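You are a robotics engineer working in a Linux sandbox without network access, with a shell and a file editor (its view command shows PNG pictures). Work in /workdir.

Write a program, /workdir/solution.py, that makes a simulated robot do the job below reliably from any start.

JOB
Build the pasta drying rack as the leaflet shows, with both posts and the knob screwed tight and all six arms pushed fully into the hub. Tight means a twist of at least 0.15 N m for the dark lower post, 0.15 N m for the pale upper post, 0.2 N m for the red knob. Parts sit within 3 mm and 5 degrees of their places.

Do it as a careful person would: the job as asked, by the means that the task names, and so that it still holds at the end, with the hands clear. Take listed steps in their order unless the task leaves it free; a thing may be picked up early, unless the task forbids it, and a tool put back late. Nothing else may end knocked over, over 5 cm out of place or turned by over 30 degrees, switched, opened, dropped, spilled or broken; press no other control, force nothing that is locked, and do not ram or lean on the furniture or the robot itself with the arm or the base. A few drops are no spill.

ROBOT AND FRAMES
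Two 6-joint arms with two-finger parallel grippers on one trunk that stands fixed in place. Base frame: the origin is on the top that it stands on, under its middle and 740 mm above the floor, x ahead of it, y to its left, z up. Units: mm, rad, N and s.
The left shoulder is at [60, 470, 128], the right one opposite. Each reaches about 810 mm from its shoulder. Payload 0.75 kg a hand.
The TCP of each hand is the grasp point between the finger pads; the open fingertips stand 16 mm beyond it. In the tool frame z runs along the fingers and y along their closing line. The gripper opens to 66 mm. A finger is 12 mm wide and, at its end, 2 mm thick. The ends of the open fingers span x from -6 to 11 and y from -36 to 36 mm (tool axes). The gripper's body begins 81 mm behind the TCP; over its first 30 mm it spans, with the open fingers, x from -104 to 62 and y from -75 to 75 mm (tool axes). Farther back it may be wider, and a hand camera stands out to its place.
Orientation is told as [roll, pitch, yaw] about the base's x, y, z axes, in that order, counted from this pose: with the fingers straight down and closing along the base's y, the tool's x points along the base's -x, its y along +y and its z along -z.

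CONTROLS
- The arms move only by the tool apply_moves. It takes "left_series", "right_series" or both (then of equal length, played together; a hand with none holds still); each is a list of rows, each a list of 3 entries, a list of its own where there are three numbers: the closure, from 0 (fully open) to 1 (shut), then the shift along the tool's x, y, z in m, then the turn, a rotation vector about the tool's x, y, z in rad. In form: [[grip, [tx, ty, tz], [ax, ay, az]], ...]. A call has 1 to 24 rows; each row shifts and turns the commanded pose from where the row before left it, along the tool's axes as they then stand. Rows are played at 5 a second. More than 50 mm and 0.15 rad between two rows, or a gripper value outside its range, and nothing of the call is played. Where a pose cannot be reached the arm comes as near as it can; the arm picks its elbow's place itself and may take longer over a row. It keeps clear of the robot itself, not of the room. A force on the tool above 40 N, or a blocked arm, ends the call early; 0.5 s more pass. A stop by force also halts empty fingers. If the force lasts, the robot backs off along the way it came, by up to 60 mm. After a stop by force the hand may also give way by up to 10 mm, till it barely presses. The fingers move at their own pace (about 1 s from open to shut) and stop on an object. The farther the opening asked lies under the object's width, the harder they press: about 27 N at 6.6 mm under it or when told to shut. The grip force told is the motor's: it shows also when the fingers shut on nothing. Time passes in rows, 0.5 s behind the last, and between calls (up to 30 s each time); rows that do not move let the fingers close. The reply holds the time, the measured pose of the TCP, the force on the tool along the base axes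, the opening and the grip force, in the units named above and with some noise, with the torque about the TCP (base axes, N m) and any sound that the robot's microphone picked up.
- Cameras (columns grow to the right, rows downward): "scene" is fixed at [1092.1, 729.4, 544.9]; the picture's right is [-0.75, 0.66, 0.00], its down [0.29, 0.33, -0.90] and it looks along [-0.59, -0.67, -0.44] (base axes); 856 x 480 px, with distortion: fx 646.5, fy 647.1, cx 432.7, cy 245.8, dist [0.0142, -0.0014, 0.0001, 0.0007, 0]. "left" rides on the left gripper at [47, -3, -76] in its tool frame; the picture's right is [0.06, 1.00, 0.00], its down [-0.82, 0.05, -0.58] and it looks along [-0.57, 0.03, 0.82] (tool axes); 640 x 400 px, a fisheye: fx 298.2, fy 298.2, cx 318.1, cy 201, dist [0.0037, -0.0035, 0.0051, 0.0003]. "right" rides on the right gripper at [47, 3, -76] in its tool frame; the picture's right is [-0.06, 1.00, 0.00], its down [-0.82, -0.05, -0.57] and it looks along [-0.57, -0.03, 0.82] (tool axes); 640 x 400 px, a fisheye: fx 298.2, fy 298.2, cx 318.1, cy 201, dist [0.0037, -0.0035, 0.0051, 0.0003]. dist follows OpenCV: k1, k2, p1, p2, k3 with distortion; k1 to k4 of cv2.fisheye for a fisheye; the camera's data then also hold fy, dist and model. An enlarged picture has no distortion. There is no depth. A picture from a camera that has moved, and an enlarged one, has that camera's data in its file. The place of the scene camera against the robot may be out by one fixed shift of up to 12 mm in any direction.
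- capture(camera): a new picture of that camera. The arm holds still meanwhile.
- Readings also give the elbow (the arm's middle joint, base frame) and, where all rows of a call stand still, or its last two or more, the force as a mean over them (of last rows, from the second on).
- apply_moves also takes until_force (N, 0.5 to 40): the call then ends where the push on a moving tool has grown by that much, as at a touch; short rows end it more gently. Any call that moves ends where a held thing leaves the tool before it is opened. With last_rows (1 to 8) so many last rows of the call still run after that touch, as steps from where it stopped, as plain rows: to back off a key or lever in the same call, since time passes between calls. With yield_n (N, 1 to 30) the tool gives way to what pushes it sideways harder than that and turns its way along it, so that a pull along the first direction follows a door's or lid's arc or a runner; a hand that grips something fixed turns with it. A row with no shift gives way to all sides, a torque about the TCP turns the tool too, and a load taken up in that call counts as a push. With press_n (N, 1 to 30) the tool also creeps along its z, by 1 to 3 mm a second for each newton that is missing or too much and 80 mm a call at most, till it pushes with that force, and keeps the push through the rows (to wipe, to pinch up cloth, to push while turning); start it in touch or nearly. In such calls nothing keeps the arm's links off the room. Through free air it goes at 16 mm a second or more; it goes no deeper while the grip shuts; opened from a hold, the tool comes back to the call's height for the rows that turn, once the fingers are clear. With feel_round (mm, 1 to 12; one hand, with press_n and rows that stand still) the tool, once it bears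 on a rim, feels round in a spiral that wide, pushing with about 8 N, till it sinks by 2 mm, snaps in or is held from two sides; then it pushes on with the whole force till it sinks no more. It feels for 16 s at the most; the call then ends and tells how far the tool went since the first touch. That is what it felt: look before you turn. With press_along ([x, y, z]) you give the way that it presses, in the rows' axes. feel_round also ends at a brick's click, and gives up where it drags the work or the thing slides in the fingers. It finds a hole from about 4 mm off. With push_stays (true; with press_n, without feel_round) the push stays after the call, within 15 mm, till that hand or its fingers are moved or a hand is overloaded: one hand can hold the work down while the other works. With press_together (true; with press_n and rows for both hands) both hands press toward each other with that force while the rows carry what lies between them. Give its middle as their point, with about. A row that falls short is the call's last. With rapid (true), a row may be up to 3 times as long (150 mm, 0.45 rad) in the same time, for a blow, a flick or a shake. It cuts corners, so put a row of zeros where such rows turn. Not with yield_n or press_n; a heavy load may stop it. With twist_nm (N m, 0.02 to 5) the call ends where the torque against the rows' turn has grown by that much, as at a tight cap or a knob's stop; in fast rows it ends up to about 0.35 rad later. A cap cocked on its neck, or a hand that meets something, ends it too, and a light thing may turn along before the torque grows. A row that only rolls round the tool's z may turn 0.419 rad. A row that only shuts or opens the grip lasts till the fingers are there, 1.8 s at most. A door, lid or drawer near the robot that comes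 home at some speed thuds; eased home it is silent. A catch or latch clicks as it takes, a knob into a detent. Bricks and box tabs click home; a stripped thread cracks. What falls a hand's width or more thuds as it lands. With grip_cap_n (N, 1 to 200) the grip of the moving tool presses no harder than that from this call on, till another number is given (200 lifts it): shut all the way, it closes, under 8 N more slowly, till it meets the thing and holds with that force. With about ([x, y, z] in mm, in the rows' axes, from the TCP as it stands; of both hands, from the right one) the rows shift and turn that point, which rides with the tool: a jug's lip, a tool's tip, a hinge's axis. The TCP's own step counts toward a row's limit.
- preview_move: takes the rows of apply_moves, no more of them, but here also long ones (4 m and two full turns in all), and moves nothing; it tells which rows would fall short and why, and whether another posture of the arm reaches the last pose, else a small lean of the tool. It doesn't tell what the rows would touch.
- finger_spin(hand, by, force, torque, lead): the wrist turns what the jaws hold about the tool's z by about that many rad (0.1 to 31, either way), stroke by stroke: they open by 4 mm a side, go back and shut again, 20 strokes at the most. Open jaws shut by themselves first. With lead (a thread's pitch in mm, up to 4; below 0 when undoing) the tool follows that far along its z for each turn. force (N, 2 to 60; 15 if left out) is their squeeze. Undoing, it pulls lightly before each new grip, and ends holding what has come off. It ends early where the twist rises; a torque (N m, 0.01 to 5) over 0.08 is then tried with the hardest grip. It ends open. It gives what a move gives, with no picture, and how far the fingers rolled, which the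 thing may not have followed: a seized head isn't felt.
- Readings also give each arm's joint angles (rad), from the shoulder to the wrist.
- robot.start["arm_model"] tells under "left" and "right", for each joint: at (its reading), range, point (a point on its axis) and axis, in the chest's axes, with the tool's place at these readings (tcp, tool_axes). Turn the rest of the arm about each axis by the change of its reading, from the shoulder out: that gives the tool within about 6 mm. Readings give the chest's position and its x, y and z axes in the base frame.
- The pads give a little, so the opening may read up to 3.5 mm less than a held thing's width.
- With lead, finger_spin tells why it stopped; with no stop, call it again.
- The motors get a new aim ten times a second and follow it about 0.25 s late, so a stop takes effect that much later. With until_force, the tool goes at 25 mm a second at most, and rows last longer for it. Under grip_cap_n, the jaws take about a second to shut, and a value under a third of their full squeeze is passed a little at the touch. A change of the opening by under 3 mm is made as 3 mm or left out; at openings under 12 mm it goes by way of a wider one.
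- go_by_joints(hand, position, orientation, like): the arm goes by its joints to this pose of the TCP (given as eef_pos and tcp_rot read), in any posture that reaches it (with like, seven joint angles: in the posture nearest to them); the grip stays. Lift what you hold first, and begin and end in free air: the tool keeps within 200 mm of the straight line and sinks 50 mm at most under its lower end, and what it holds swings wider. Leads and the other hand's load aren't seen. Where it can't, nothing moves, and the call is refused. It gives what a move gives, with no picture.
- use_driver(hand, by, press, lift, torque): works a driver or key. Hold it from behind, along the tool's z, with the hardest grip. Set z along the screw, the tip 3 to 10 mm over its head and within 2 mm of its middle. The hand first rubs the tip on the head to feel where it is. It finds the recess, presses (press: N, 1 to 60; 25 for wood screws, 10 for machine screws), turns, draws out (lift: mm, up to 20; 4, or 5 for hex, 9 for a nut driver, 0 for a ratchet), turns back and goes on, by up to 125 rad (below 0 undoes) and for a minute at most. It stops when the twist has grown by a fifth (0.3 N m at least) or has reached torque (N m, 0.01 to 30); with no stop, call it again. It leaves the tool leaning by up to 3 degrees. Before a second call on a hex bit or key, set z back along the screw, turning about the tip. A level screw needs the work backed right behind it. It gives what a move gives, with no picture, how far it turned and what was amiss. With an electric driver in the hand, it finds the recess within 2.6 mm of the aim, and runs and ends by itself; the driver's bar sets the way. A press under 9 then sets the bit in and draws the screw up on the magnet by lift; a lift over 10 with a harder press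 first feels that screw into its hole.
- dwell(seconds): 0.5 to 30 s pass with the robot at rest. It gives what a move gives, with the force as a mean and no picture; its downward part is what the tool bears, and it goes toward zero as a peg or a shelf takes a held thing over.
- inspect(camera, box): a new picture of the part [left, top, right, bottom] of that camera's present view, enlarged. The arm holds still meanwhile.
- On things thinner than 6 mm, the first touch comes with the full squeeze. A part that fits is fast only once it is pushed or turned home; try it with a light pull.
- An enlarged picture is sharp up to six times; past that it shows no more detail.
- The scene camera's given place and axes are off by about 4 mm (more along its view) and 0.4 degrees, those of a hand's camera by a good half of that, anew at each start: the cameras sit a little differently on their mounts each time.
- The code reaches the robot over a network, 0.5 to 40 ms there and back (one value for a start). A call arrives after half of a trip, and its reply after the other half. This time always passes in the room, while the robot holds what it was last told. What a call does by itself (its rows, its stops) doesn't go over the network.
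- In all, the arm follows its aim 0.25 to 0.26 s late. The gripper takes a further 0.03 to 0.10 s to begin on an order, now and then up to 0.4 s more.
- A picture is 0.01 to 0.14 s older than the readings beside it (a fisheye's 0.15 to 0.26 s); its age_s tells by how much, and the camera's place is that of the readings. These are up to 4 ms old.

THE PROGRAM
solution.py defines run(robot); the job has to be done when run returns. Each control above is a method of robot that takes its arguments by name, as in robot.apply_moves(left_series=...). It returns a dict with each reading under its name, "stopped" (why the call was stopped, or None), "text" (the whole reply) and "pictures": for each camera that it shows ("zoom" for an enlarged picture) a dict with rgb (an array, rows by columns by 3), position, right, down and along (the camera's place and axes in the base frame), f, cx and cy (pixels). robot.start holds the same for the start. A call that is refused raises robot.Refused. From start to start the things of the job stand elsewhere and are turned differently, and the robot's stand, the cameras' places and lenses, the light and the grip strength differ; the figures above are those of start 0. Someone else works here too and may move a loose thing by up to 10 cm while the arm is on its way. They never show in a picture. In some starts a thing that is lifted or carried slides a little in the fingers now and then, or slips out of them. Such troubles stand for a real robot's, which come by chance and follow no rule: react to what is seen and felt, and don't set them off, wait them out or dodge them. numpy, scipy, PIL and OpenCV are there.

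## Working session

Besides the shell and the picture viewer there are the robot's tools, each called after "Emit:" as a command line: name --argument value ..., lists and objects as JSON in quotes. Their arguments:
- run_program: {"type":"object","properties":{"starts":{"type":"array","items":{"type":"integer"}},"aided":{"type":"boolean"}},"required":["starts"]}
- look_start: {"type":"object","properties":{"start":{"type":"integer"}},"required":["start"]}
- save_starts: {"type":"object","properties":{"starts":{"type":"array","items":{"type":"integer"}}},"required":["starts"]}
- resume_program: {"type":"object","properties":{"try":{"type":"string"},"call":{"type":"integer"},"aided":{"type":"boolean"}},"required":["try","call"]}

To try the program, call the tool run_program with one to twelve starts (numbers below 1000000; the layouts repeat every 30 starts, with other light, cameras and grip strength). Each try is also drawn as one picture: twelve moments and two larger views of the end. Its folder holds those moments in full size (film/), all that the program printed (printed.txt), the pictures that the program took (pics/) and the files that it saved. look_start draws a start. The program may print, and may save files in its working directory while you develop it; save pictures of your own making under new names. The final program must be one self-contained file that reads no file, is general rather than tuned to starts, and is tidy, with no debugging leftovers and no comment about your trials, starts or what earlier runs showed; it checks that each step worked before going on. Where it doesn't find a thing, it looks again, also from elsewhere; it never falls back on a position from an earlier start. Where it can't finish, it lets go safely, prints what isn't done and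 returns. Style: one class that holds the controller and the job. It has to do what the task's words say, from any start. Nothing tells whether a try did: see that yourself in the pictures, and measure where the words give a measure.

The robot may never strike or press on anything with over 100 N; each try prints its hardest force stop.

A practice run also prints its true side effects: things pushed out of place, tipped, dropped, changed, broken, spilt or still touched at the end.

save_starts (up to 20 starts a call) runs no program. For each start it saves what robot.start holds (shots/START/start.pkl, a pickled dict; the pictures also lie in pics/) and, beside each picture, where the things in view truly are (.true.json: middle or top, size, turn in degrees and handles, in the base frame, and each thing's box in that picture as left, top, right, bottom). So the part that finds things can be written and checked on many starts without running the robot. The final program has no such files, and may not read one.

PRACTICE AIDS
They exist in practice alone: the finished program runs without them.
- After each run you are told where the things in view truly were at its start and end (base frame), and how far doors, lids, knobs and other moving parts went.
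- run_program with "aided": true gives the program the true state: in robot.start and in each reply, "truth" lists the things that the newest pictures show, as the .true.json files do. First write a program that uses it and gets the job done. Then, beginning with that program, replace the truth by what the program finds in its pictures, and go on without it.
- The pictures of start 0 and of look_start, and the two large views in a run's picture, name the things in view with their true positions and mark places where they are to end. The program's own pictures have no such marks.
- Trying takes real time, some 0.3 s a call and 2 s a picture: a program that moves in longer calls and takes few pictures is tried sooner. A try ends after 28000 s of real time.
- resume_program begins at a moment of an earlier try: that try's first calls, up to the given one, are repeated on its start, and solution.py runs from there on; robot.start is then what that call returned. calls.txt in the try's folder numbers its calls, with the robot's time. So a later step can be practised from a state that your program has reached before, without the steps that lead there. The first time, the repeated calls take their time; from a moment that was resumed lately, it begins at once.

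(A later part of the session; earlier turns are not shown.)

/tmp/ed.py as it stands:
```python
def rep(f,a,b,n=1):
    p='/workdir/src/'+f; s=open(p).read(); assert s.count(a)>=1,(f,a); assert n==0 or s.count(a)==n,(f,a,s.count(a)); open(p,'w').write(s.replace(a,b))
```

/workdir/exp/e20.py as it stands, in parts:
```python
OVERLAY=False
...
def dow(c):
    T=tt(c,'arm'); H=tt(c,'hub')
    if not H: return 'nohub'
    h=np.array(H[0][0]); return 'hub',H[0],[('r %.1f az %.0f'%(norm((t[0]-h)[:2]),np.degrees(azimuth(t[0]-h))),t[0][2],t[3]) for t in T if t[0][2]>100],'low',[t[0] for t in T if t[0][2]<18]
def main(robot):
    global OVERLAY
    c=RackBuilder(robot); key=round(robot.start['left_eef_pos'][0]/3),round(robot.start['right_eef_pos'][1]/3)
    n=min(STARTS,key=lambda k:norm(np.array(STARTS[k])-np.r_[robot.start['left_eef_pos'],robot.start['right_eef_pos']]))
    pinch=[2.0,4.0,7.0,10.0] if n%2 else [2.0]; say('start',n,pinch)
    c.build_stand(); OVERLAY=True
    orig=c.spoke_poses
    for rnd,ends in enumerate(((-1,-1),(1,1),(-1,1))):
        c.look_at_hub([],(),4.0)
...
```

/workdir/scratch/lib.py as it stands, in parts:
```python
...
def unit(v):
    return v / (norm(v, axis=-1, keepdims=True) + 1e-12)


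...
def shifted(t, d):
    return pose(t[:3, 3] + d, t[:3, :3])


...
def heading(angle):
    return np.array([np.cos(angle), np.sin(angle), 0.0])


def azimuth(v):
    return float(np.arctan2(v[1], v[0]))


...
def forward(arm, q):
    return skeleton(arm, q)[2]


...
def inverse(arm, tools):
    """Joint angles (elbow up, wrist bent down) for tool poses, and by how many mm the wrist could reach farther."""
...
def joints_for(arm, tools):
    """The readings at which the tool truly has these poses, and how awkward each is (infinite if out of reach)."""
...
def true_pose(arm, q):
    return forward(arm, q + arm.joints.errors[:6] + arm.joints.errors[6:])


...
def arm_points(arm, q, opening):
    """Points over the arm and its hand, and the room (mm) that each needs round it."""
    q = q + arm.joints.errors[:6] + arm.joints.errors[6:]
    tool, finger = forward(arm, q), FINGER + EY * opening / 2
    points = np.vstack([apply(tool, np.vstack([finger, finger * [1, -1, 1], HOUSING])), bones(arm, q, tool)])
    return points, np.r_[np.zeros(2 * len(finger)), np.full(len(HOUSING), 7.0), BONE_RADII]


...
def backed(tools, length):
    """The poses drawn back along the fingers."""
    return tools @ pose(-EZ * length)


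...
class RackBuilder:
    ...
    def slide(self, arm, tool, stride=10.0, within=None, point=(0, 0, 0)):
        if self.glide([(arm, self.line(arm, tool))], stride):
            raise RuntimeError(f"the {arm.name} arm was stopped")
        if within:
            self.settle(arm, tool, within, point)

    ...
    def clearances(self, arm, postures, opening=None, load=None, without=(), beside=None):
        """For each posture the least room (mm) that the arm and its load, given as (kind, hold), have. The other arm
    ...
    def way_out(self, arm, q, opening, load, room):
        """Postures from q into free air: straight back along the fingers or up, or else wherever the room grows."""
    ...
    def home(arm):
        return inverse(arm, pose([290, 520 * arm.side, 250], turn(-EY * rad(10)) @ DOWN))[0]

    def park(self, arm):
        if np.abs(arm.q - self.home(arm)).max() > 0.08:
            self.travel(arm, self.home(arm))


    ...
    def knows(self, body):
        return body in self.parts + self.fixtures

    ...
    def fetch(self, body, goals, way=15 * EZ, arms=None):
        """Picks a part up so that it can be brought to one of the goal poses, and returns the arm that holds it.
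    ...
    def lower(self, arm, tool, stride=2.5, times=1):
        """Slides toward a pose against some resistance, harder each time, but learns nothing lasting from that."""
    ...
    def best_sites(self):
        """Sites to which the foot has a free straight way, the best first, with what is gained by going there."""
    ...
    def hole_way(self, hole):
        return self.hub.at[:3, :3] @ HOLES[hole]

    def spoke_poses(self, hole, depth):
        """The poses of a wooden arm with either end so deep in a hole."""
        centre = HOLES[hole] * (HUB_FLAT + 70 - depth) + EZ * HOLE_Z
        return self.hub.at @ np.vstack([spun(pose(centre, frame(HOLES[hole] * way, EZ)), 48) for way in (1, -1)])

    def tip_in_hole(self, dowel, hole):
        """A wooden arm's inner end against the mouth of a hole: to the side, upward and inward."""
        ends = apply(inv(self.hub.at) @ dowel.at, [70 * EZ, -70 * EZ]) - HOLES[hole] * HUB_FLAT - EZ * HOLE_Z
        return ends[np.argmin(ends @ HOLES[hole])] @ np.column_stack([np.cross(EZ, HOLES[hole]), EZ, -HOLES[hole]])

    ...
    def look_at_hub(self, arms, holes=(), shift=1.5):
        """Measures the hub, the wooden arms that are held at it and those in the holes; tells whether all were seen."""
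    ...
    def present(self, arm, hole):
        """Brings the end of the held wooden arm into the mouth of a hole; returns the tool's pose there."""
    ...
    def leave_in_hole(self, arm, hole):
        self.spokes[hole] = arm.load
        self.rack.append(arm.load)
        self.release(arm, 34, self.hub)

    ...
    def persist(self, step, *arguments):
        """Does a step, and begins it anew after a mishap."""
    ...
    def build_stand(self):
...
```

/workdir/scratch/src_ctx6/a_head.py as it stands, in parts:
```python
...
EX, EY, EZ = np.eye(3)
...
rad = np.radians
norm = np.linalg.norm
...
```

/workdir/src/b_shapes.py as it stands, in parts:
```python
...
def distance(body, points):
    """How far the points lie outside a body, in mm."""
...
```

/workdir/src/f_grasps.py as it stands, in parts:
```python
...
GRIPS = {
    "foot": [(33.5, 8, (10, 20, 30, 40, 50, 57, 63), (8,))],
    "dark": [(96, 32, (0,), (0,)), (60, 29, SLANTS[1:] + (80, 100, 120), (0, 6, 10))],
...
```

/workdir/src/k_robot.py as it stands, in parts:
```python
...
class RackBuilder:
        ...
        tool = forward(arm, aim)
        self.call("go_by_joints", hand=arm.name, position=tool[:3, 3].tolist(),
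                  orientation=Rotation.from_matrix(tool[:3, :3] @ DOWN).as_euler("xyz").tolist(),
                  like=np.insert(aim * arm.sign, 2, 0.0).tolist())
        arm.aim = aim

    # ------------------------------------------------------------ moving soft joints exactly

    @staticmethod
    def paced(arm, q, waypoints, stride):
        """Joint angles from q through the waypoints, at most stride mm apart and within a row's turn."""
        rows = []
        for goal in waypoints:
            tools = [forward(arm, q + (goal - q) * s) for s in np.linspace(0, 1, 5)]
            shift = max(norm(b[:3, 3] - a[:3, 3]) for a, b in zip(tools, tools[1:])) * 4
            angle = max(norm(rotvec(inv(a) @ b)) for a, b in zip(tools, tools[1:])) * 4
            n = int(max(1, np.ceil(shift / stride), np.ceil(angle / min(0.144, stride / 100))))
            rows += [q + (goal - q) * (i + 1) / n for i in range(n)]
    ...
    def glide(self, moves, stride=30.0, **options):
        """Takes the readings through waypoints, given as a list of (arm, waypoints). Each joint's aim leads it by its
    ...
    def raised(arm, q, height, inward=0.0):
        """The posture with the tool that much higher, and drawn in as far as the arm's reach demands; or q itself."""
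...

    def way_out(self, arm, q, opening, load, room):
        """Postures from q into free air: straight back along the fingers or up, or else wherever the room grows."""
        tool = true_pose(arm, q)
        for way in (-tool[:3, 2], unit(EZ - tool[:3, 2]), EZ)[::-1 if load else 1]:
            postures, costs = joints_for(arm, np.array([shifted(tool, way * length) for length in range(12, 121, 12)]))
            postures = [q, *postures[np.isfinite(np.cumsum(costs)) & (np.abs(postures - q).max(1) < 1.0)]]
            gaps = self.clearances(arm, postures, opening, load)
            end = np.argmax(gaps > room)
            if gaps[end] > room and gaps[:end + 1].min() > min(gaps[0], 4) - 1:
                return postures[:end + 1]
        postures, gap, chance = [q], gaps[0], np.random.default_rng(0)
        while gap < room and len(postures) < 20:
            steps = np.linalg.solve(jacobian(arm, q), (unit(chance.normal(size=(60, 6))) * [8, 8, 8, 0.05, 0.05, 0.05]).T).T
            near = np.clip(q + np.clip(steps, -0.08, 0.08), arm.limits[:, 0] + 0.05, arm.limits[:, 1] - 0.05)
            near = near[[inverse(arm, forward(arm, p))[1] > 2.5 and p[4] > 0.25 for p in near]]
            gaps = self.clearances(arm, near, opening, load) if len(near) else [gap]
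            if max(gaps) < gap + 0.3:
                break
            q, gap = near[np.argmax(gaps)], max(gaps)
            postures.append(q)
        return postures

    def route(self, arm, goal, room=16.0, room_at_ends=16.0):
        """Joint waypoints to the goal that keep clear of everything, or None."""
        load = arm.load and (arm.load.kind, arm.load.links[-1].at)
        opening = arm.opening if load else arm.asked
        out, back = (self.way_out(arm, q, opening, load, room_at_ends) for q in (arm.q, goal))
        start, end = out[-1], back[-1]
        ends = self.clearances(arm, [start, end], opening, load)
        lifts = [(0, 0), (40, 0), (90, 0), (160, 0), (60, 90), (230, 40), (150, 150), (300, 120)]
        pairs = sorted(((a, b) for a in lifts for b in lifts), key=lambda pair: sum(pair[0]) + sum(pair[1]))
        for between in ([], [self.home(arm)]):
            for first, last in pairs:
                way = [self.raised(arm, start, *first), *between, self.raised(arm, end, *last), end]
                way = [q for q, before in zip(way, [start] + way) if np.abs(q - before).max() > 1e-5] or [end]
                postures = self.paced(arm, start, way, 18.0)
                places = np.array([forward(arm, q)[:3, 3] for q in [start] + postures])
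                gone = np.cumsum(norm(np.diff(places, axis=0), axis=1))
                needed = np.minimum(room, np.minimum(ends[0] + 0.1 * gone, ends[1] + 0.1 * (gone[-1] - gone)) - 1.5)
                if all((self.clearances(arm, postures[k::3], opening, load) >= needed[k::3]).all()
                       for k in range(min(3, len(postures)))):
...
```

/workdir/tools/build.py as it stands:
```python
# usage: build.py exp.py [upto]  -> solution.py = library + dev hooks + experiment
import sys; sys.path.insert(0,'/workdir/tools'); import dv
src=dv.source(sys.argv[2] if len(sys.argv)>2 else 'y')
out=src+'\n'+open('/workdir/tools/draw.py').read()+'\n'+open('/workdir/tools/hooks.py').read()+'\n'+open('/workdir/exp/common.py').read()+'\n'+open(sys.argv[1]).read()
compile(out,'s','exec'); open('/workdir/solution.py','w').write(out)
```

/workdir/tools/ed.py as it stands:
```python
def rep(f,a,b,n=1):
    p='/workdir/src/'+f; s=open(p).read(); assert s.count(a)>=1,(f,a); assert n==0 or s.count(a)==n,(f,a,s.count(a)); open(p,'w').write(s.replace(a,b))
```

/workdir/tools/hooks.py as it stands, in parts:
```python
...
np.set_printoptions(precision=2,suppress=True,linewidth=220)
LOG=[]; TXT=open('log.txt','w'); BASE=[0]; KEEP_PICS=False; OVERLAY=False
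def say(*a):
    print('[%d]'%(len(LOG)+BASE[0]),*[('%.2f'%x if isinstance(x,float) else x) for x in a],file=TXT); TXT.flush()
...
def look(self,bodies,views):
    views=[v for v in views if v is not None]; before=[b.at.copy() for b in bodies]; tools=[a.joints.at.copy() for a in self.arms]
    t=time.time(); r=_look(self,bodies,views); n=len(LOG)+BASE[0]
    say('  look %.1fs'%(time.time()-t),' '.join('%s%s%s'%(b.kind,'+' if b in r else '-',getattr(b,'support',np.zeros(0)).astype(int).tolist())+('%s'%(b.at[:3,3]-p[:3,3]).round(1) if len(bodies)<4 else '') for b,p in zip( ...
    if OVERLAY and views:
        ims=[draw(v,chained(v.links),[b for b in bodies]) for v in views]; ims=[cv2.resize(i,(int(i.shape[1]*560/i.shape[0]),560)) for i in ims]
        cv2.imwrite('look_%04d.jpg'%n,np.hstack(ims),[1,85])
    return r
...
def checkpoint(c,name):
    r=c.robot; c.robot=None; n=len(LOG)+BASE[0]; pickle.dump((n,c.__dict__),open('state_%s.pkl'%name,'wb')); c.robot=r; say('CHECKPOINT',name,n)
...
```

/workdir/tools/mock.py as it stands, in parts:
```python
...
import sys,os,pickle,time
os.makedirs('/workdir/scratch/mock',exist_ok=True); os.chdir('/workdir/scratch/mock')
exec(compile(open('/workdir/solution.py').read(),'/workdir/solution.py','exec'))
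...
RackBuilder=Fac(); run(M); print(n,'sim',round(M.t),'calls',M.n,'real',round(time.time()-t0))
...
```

```bash
cd /workdir && python3 - <<'E'
s=open('exp/e20.py').read()
head=s[:s.index('def main')]
open('exp/common.py','a').write(head[head.index('STARTS'):].replace("OVERLAY=False\n",""))
h=open('tools/hooks.py').read()
h=h.replace("    t=time.time()\n    try: main","    t=time.time(); pickle.dump(robot.start,open('start.pkl','wb'))\n    try: main")
open('tools/hooks.py','w').write(h)
E
cat > exp/e21.py <<'E'
def main(robot):
    global OVERLAY
    c=RackBuilder(robot); c.build_stand(); OVERLAY=True
    c.look_at_hub([],(),4.0); h=max(range(6),key=lambda k:c.hole_way(k)@heading(rad(100))); say('HUB',h,np.degrees(azimuth(c.hole_way(h))),dow(c))
    H={'left':h,'right':(h+3)%6}
    def state(a,k):
        d=a.load or c.spokes[k]; w=c.hole_way(k)
        return 'tip',c.tip_in_hole(d,k).round(1),'ang',np.degrees(np.sign(d.at[:3,2]@w)*np.array([d.at[:3,2]@np.cross(EZ,w),d.at[2,2]])).round(1),'hub',c.hub.at[:2,3].round(1)
    def probe(a,k,tag,stay=False):
        try: tool=c.present(a,k)
        except RuntimeError as e: say('PROBE',tag,a.name,k,'skipped',e); c.park(a); return
        w=c.hole_way(k); h0=c.hub.at[:3,3].copy(); s0=state(a,k)
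        c.lower(a,shifted(tool,-w*8),2.5); ok=c.look_at_hub([a])
        say('PROBE',tag,a.name,'hole',k,'az %.0f'%np.degrees(azimuth(w)),'ENGAGED' if c.tip_in_hole(a.load,k)[2]<9 else 'FREE',ok,'before',*s0[:4],'after',*state(a,k),'hub pushed %.1f'%((h0-c.hub.at[:3,3])@w),'roll %.0f'%np.degrees(np.arcsin(a.joints.at[2,1])))
        if stay: c.slide(a,shifted(a.joints.at,w*max(0,(h0-c.hub.at[:3,3])@w)),3.0); return
        c.slide(a,shifted(tool,w*14),3.0); c.look_at_hub([a]); say('   out',*state(a,k))
        if c.tip_in_hole(a.load,k)[2]>1: say('FAST'); raise SystemExit
        c.slide(a,shifted(tool,w*28),6.0)
    for a in c.arms:
        d=min([b for b in c.dowels if b.at[1,3]*a.side>0 and c.knows(b)],key=lambda b:b.at[0,3]); k=H[a.name]
        def get_it():
            if not a.load: c.fetch(d,c.spoke_poses(k,15),c.hole_way(k)*40,[a])
            c.park(a)
        c.persist(get_it)
    checkpoint(c,'loaded')
    try:
        for a in c.arms:
            for dk in (0,1,-1): probe(a,(H[a.name]+dk)%6,'single')
            c.park(a)
        L,R=c.arms
        probe(L,H['left'],'first',True); probe(R,H['right'],'other held')
        c.leave_in_hole(L,H['left']); c.slide(L,backed(L.joints.at,35),8.0); ok=c.look_at_hub([L],[H['left']],3.0); say('RELEASED',ok,*state(L,H['left']),dow(c))
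        for dk in (1,-1,0): probe(R,(H['right']+dk)%6,'other released',dk==0)
        c.leave_in_hole(R,H['right']); c.slide(R,backed(R.joints.at,35),8.0); ok=c.look_at_hub(c.arms,list(H.values()),3.0); say('RELEASED',ok,*state(R,H['right']),dow(c))
    except SystemExit: pass
    say('END',dow(c))
E
python3 tools/build.py exp/e21.py && sed -i 's/class Mock:\n    Refused=KeyError/&/' tools/mock.py && timeout 550 python3 tools/mock.py 4; grep -v "  look\|   end" scratch/mock/log.txt | cut -c1-230 | tail -32
```

```text
lambda k:c.hole_way(k)@heading(rad(100))); say('HUB',h,np.degrees(azimuth(c.hole_way(h))),dow(c))
                                                                                                                                           ^^^
NameError: name 'dow' is not defined. Did you mean: 'pow'?

4 sim 845 calls 313 real 11
[172] DONE pale 0.60 []
[172] grasp hub ('right', np.float64(1.5), np.int64(30), np.float64(54.0), 45, array([-20.69,  -0.  ,  34.69]), array([ 0.71,  0.  , -0.71]))
[209] hover [  0.36   0.53 260.56] [0.33 0.32]
[210] down [ -0.47  -0.31 215.48] [-0.27 -0.25] [0 0 0]
[212] sits True 0.00 [0. 0.] [0. 0.]
[215] DONE hub 0.60 []
[215] grasp knob ('left', np.float64(1.4), np.int64(34), np.float64(58.0), 45, array([19.26,  0.  , 16.26]), array([-0.71,  0.  , -0.71]))
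[252] hover [  0.67  -0.32 260.52] [ 0.32 -0.37]
[253] down [ -0.54   0.63 259.62] [-0.24  0.28] [0 0 0]
[255] sits True 8.10 [0. 0.] [0. 0.]
[255] stroke left 15 56.00
[260] held True [0 0 0] [442.11 -62.75  19.53]
[267] gap 3 7.01 [450.16  -0.36   0.  ] [0. 0.] [0. 0.]
[273] gap 3 5.91 [450.16  -0.36   0.  ] [0. 0.] [0. 0.]
[279] gap 3 4.82 [450.16  -0.36   0.  ] [0. 0.] [0. 0.]
[285] gap 3 3.73 [450.16  -0.36   0.  ] [0. 0.] [0. 0.]
[291] gap 3 2.63 [450.16  -0.36   0.  ] [0. 0.] [0. 0.]
[297] gap 3 1.54 [450.16  -0.36   0.  ] [0. 0.] [0. 0.]
[301] gap 2 0.81 [450.16  -0.36   0.  ] [0. 0.] [0. 0.]
[305] gap 2 0.30 [450.16  -0.36   0.  ] [0. 0.] [0. 0.]
[309] gap 2 0.30 [450.16  -0.36   0.  ] [0. 0.] [0. 0.]
[313] DONE knob 0.90 []
[313] Traceback (most recent call last):
  File "/workdir/solution.py", line 2208, in run
    try: main(robot)
         ~~~~^^^^^^^
  File "/workdir/solution.py", line 2249, in main
    c.look_at_hub([],(),4.0); h=max(range(6),key=lambda k:c.hole_way(k)@heading(rad(100))); say('HUB',h,np.degrees(azimuth(c.hole_way(h))),dow(c))
                                                                                                                                           ^^^
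NameError: name 'dow' is not defined. Did you mean: 'pow'?

[313] real 10.92Traceback (most recent call last):
  File "<stdin>", line 3, in <module>
ValueError: substring not found
```

```bash
cd /workdir && grep -c STARTS exp/common.py; python3 - <<'E'
s=open('exp/e20.py').read()
open('exp/common.py','a').write(s[s.index('def dow'):s.index('def main')])
h=open('tools/hooks.py').read()
h=h.replace("    t=time.time()\n    try: main","    t=time.time(); pickle.dump(robot.start,open('start.pkl','wb'))\n    try: main")
open('tools/hooks.py','w').write(h)
E
python3 tools/build.py exp/e21.py && timeout 550 python3 tools/mock.py 4; grep -v "  look\|   end" scratch/mock/log.txt | cut -c1-250 | sed -n '/HUB/,$p' | grep -v "mouth\|   out"; for n in 1 6 12 13 15 18 7 3; do timeout 200 python3 tools/mock.py $n; grep "TROUBLE\|Error\|skipped" scratch/mock/log.txt | cut -c1-140; done
```

```text
1
4 sim 1283 calls 569 real 15
[313] HUB 4 88.00 nohub
[313] grasp arm ('left', np.float64(0.5), np.int64(12), np.float64(36.0), 70, array([-10.16,  -0.  ,   5.79]), array([-0.34,  0.  , -0.94]))
[333] grasp arm ('right', np.float64(0.5), np.int64(12), np.float64(36.0), 110, array([-10.16,  -0.  ,   5.79]), array([-0.34,  0.  , -0.94]))
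[373] PROBE single left hole 4 az 88 FREE True before tip [-0.3 -4.   6.2] ang [0.  0.3] after tip [-0.3 -4.1 14.2] ang [0.  0.3] hub [450.2  -0.4] hub pushed 0.0 roll 23
[394] PROBE single left hole 5 az 148 FREE True before tip [ 0.  -3.3  6.8] ang [0.  0.3] after tip [ 0.  -3.3 14.8] ang [0.  0.3] hub [450.2  -0.4] hub pushed 0.0 roll -22
[416] PROBE single left hole 3 az 28 FREE True before tip [0.2 3.5 6.5] ang [0.  0.2] after tip [ 0.2  3.5 14.5] ang [0.  0.2] hub [450.2  -0.4] hub pushed 0.0 roll 82
[440] PROBE single right hole 1 az -92 FREE True before tip [ 0.3 -4.   6.3] ang [-0.   0.3] after tip [ 0.3 -4.1 14.3] ang [-0.   0.3] hub [450.2  -0.4] hub pushed 0.0 roll -23
[447] PROBE single right hole 2 az -32 FREE True before tip [0.  0.  6.2] ang [0. 0.] after tip [ 0.   0.  14.2] ang [0. 0.] hub [450.2  -0.4] hub pushed 0.0 roll -60
[469] PROBE single right hole 0 az -152 FREE True before tip [-0.1 -3.3  6.8] ang [-0.   0.3] after tip [-0.1 -3.3 14.8] ang [-0.   0.3] hub [450.2  -0.4] hub pushed 0.0 roll 22
[493] PROBE first left hole 4 az 88 FREE True before tip [-0.3 -4.   6.2] ang [0.  0.3] after tip [-0.3 -4.1 14.2] ang [0.  0.3] hub [450.2  -0.4] hub pushed 0.0 roll 23
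[514] PROBE other held right hole 1 az -92 FREE True before tip [ 0.3 -4.   6.3] ang [-0.   0.3] after tip [ 0.3 -4.  14.3] ang [-0.   0.3] hub [450.2  -0.4] hub pushed 0.0 roll -23
[518] RELEASED True tip [-0.3 -5.8 13.9] ang [0.  0.4] hub [450.2  -0.4] nohub
[523] PROBE other released right hole 2 az -32 FREE True before tip [0.  0.  6.2] ang [0. 0.] after tip [ 0.   0.  14.2] ang [0. 0.] hub [450.2  -0.4] hub pushed 0.0 roll -60
[545] PROBE other released right hole 0 az -152 FREE True before tip [-0.1 -3.3  6.8] ang [-0.   0.3] after tip [-0.1 -3.3 14.8] ang [-0.   0.3] hub [450.2  -0.4] hub pushed 0.0 roll 22
[566] PROBE other released right hole 1 az -92 FREE True before tip [ 0.4 -3.2  6.7] ang [0.  0.2] after tip [ 0.4 -3.3 14.7] ang [0.  0.2] hub [450.2  -0.4] hub pushed 0.0 roll -23
[569] RELEASED True tip [ 0.5 -4.2 14.9] ang [0.  0.3] hub [450.2  -0.4] nohub
[569] END nohub
[569] real 15.41
~~~~~~~~~^^^^^
  File "/workdir/solution.py", line 1316, in park
    self.travel(arm, self.home(arm))
    ~~~~~~~~~~~^^^^^^^^^^^^^^^^^^^^^
  File "/workdir/solution.py", line 1306, in travel
    raise RuntimeError(f"the {arm.name} arm finds no free way")
RuntimeError: the left arm finds no free way

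1 sim 451 calls 163 real 34
[160] TROUBLE screw_tight the left arm finds no free way Traceback (most recent call last):
    raise RuntimeError(f"the {arm.name} arm finds no free way")
RuntimeError: the left arm finds no free way
    raise RuntimeError(f"the {arm.name} arm finds no free way")
RuntimeError: the left arm finds no free way
    raise RuntimeError(f"the {arm.name} arm finds no free way")
RuntimeError: the left arm finds no free way
6 sim 1300 calls 585 real 19
12 sim 1220 calls 511 real 19
13 sim 1367 calls 615 real 38
15 sim 1284 calls 586 real 19
~~~~~~~~~^^^^^
  File "/workdir/solution.py", line 1316, in park
    self.travel(arm, self.home(arm))
    ~~~~~~~~~~~^^^^^^^^^^^^^^^^^^^^^
  File "/workdir/solution.py", line 1306, in travel
    raise RuntimeError(f"the {arm.name} arm finds no free way")
RuntimeError: the left arm finds no free way

18 sim 808 calls 290 real 37
[287] TROUBLE screw_tight the left arm finds no free way Traceback (most recent call last):
    raise RuntimeError(f"the {arm.name} arm finds no free way")
RuntimeError: the left arm finds no free way
    raise RuntimeError(f"the {arm.name} arm finds no free way")
RuntimeError: the left arm finds no free way
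    raise RuntimeError(f"the {arm.name} arm finds no free way")
RuntimeError: the left arm finds no free way
workdir/solution.py", line 1930, in screw_tight
    arm, stroke = self.plan_stroke(body)
                  ~~~~~~~~~~~~~~~~^^^^^^
  File "/workdir/solution.py", line 1892, in plan_stroke
    raise RuntimeError(f"no hand can turn the {NAMES[body.kind]}")
RuntimeError: no hand can turn the lower post

7 sim 127 calls 84 real 38
[74] TROUBLE screw_tight no hand can turn the lower post Traceback (most recent call last):
    raise RuntimeError(f"no hand can turn the {NAMES[body.kind]}")
RuntimeError: no hand can turn the lower post
[78] TROUBLE screw_tight no hand can turn the lower post 
[80] TROUBLE screw_tight no hand can turn the lower post 
[82] TROUBLE screw_tight no hand can turn the lower post 
[84] TROUBLE screw_tight no hand can turn the lower post 
    raise RuntimeError(f"no hand can turn the {NAMES[body.kind]}")
RuntimeError: no hand can turn the lower post
3 sim 1254 calls 548 real 17
```

```bash
cd /workdir && cat > scratch/d1.py <<'E'
c=C; arm=c.left
print('q',arm.q,arm.opening,arm.asked,arm.joints.at[:3,3],arm.joints.at[:3,2],'foot',c.foot.at[:3,3],'leaf',c.leaflet.at[:3,3],'spare',inverse(arm,arm.joints.at)[1])
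for room in (16,32,5):
    w=c.way_out(arm,arm.q,arm.asked,None,room); print(room,len(w),c.clearances(arm,w,arm.asked).round(1),true_pose(arm,w[-1])[:3,3])
P,m=arm_points(arm,arm.q,arm.asked)
for b in c.parts+c.fixtures:
    d=distance(b,P)-m
    if d.min()<25: print(b.kind,d.min().round(1),d.argmin(),len(P),P[d.argmin()])
print(c.clearances(arm,[c.home(arm)],arm.asked))
E
for n in 1 18; do python3 tools/mock.py $n scratch/d1.py 2>&1 | tail -9; done; python3 tools/mock.py 7 >/dev/null; grep -v "  look\|   end" scratch/mock/log.txt | cut -c1-200 | head -8;  cat > scratch/d2.py <<'E'
c=C; print(c.foot.at[:3,3],[(round(g,1),s) for g,s in c.best_sites()[:4]])
E
python3 tools/mock.py 7 scratch/d2.py | tail -1
```

```text
1 sim 451 calls 163 real 28
q [-1.11  0.77  0.57  0.65  1.54 -1.17] 54.0 54.0 [430.17   0.36 217.83] [ 0.64  0.08 -0.77] foot [429.81   0.31   0.  ] leaf [313.97  -1.09   0.  ] spare 10.347007850557702
16 3 [11.3 15.4 20. ] [430.97   1.23 250.54]
32 3 [11.3 15.4 20. ] [430.97   1.23 250.54]
5 1 [11.3] [430.17   0.36 217.83]
pale 12.0 55 486 [426.36  27.09 212.36]
leaflet 11.3 451 486 [133.97 247.96 287.63]
[165.92]
18 sim 808 calls 290 real 33
q [-1.16  0.62  0.63  0.67  1.64 -1.16] 58.0 58.0 [390.22  20.52 278.13] [ 0.64  0.08 -0.77] foot [389.86  20.47   0.  ] leaf [259.44  41.63   0.  ] spare 14.051882403259697
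16 1 [12.] [390.22  20.52 278.13]
32 1 [12.] [390.22  20.52 278.13]
5 1 [12.] [390.22  20.52 278.13]
pale 23.1 70 486 [384.86  49.06 263.73]
hub 17.3 68 486 [388.78  49.58 260.53]
knob 12.0 55 486 [386.15  49.23 272.66]
[166.01]
[0] grasp dark None
[0] transfer ('right', np.float64(2.7), 55, array([ 454.11, -166.27,   16.5 ]), array([-0.96,  0.29,  0.  ]))
[34] grasp dark ('left', np.float64(8.0), np.int64(29), np.float64(53.0), 55, array([-46.15,  -0.  ,  44.41]), array([-0.55, -0.26, -0.79]))
[71] hover [-0.12  0.73 35.45] [ 0.28 -0.28]
[72] down [-0.87  0.55 22.49] [ 0.29 -0.24] [0 0 0]
[74] sits True 5.60 [0. 0.] [0. 0.]
[74] TROUBLE screw_tight no hand can turn the lower post Traceback (most recent call last):
  File "/workdir/solution.py", line 2124, in persist
[624. -35.   0.] [(np.float64(131.0), array([390., -20.,   0.])), (np.float64(130.7), array([390., -40.,   0.])), (np.float64(130.7), array([410., -40.,   0.])), (np.float64(130.6), array([410., -60.,   0.]))]
```

```bash
cd /workdir && python3 - <<'E'
exec(open('/workdir/tools/ed.py').read())
s=open('src/k_robot.py').read()
a=s.index('    def way_out('); b=s.index('    @staticmethod\n    def home')
new='''    def way_out(self, arm, q, opening, load, room):
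        """Postures from q straight back along the fingers or up, as far as that leads into freer air."""
        tool, best = true_pose(arm, q), (-np.inf, [q])
        for way in (-tool[:3, 2], unit(EZ - tool[:3, 2]), EZ)[::-1 if load else 1]:
            postures, costs = joints_for(arm, np.array([shifted(tool, way * length) for length in range(12, 121, 12)]))
            postures = [q, *postures[np.isfinite(np.cumsum(costs)) & (np.abs(postures - q).max(1) < 1.0)]]
            gaps = self.clearances(arm, postures, opening, load)
            gaps = np.minimum(gaps, room)[:np.argmin(np.r_[gaps > min(gaps[0], 4) - 1, False])]
            if gaps.max() > best[0]:
                best = (gaps.max(), postures[:gaps.argmax() + 1])
            if best[0] == room:
                break
        return best[1]

    def route(self, arm, goal, room=16.0):
        """Joint waypoints to the goal that keep clear of everything, or None."""
        load = arm.load and (arm.load.kind, arm.load.links[-1].at)
        opening = arm.opening if load else arm.asked
        out, back = (self.way_out(arm, q, opening, load, room) for q in (arm.q, goal))
        start, end = out[-1], back[-1]
        at_ends, places = self.clearances(arm, [start, end], opening, load), [forward(arm, q)[:3, 3] for q in (start, end)]

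        def advance(q, waypoints, slack=1.5):
            """The last free posture on the way from q through the waypoints, and whether that is the way's end."""
            postures = self.paced(arm, q, waypoints, 14.0)
            for some in (postures[first:first + 8] for first in range(0, len(postures), 8)):
                gone = norm(np.array([forward(arm, p)[:3, 3] for p in some])[:, None] - places, axis=2)
                needed = np.minimum(room, (at_ends + 0.1 * gone).min(1)) - slack
                free = self.clearances(arm, some, opening, load) > np.maximum(needed, min(at_ends.min() - 1.5, 5))
                if not free.all():
                    return [q, *some][free.argmin()], False
                q = some[-1]
            return q, True

        lifts = [(0, 0), (40, 0), (90, 0), (160, 0), (60, 90), (230, 40), (150, 150)]
        for first, last in sorted(((a, b) for a in lifts for b in lifts), key=lambda pair: sum(pair[0]) + sum(pair[1])):
            way = [self.raised(arm, start, *first), self.raised(arm, end, *last), end]
            way = [q for q, before in zip(way, [start] + way) if np.abs(q - before).max() > 1e-5] or [end]
            if advance(start, way)[1]:
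                break
        else:
            way = self.explore(arm, start, end, lambda q, target: advance(q, [target], 7.0))
        return way and out[1:] + way + back[-2::-1]

    def explore(self, arm, start, end, advance):
        """Joint waypoints to the end, from two trees of random steps that grow toward each other; or None."""
        low = np.maximum(arm.limits[:, 0] + 0.06, [-1.6, -4, arm.lean + 0.19, -4, 0.25, -4])
        high = np.minimum(arm.limits[:, 1] - 0.06, [1.6, 4, 4, 4, 4, 4])
        trees, chance = ([[start]], [[end]]), np.random.default_rng(len(self.robot.start) + int(1e4 * abs(arm.q.sum())))

        def grow(tree, target):
            way = min(tree, key=lambda branch: norm((branch[-1] - target) * [3, 3, 2, 1, 1, 0.6]))
            q, arrived = advance(way[-1], target)
            tree += [way + [q]] if q is not way[-1] else []
            return way + [q], arrived

        for count in range(1500):
            own, other = trees[::1 if count % 2 else -1]
            near = own[chance.integers(len(own))][-1]
            near = near + (self.home(arm) - near) * chance.random() ** 3
            branch = grow(own, np.clip(near + chance.normal(0, chance.choice([0.05, 0.15, 0.4]), 6), low, high))[0]
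            second, met = grow(other, branch[-1])
            if met:
                rest, way = (branch + second[-2::-1])[::1 if count % 2 else -1], [start]
                while len(rest) > 1:
                    rest = rest[next((i for i in range(len(rest) - 1, 1, -1) if advance(rest[0], rest[i])[1]), 1):]
                    way.append(rest[0])
                return way[1:]
        return None

    def travel(self, arm, goal, room=16.0):
        way = self.route(arm, goal, room)
        if way is None:
            raise RuntimeError(f"the {arm.name} arm finds no free way")
        if self.glide([(arm, way)], 25.0 if arm.load else 36.0):
            raise RuntimeError(f"the {arm.name} arm was stopped on its way")

'''
new=new.replace("np.random.default_rng(len(self.robot.start) + int(1e4 * abs(arm.q.sum())))","np.random.default_rng(int(1e5 * norm(arm.q)))")
open('src/k_robot.py','w').write(s[:a]+new+s[b:])
rep('f_grasps.py','57, 63), (8,))','57, 63), (8, 11))')
h=open('tools/hooks.py').read()
if '_explore' not in h: open('tools/hooks.py','a').write('''_explore=RackBuilder.explore
def explore(self,arm,*a):
    t=time.time(); r=_explore(self,arm,*a); say('explore',arm.name,r and len(r),'%.1fs'%(time.time()-t)); return r
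RackBuilder.explore=explore
''')
E
python3 tools/build.py exp/e21.py; cat > tools/mocks.sh <<'E'
#!/bin/bash
# tools/mocks.sh N... : runs the mock on each, prints troubles
for n in "$@"; do echo $n; done | xargs -P 2 -I{} sh -c 'MOCKDIR=/workdir/scratch/mock{} timeout 500 python3 /workdir/tools/mock.py {} 2>&1 | tail -1 > /tmp/mock{}.out; grep "^\[.*\(TROUBLE\|skipped\|explore\|transfer\)\|^[A-Za-z]*Error" /workdir/scratch/mock{}/log.txt | cut -c1-110 | tr "\n" ";" | cut -c1-500 >> /tmp/mock{}.out'
for n in "$@"; do cat /tmp/mock$n.out | tr "\n" " "; echo; done
E
chmod +x tools/mocks.sh; sed -i "s#os.makedirs('/workdir/scratch/mock',exist_ok=True); os.chdir('/workdir/scratch/mock')#MD=os.environ.get('MOCKDIR','/workdir/scratch/mock'); os.makedirs(MD,exist_ok=True); os.chdir(MD)#" tools/mock.py; tools/mocks.sh $(seq 0 19)
```

```text
0 sim 1286 calls 568 real 16 
1 sim 1275 calls 566 real 16 [160] explore left 2 0.3s; 
2 sim 1255 calls 533 real 12 
3 sim 1254 calls 548 real 13 
4 sim 1283 calls 569 real 13 [126] explore left 2 0.5s; 
5 sim 1344 calls 604 real 11 [215] TROUBLE mount the hub cannot be brought to its place as it is held Traceback (most recent call last):;RuntimeError: the hub cannot be brought to its place as it is held; 
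6 sim 1307 calls 592 real 12 [143] explore left 3 0.6s; 
7 sim 1267 calls 560 real 12 [192] explore left 2 0.1s;[264] explore left 2 0.1s; 
8 sim 1228 calls 530 real 16 [72] explore right 1 0.1s; 
9 sim 1212 calls 514 real 19 [152] explore left 3 0.4s;[218] explore left 1 0.0s; 
10 sim 1248 calls 539 real 13 [123] explore left 3 0.8s; 
11 sim 1209 calls 522 real 11 [406] PROBE single right 3 skipped a wooden arm cannot be brought to its hole as it is held;[476] PROBE other released right 3 skipped a wooden arm cannot be brought to its hole as it is held; 
12 sim 1235 calls 518 real 12 
13 sim 1366 calls 615 real 19 [213] transfer ('left', np.float64(1.1), 135, array([361.24, 212.08,  17.  ]), array([-0.68, -0.73,  0.  ])); 
14 sim 1231 calls 533 real 13 
15 sim 1284 calls 586 real 14 
16 sim 1226 calls 525 real 15 [158] explore left 3 0.6s;[230] explore left 1 0.0s;[283] explore left 2 0.1s; 
17 sim 1207 calls 520 real 15 
18 sim 1232 calls 532 real 20 [114] explore left 3 0.2s;[161] explore left 2 0.3s;[233] explore left 1 0.0s; 
19 sim 1249 calls 543 real 13 
```

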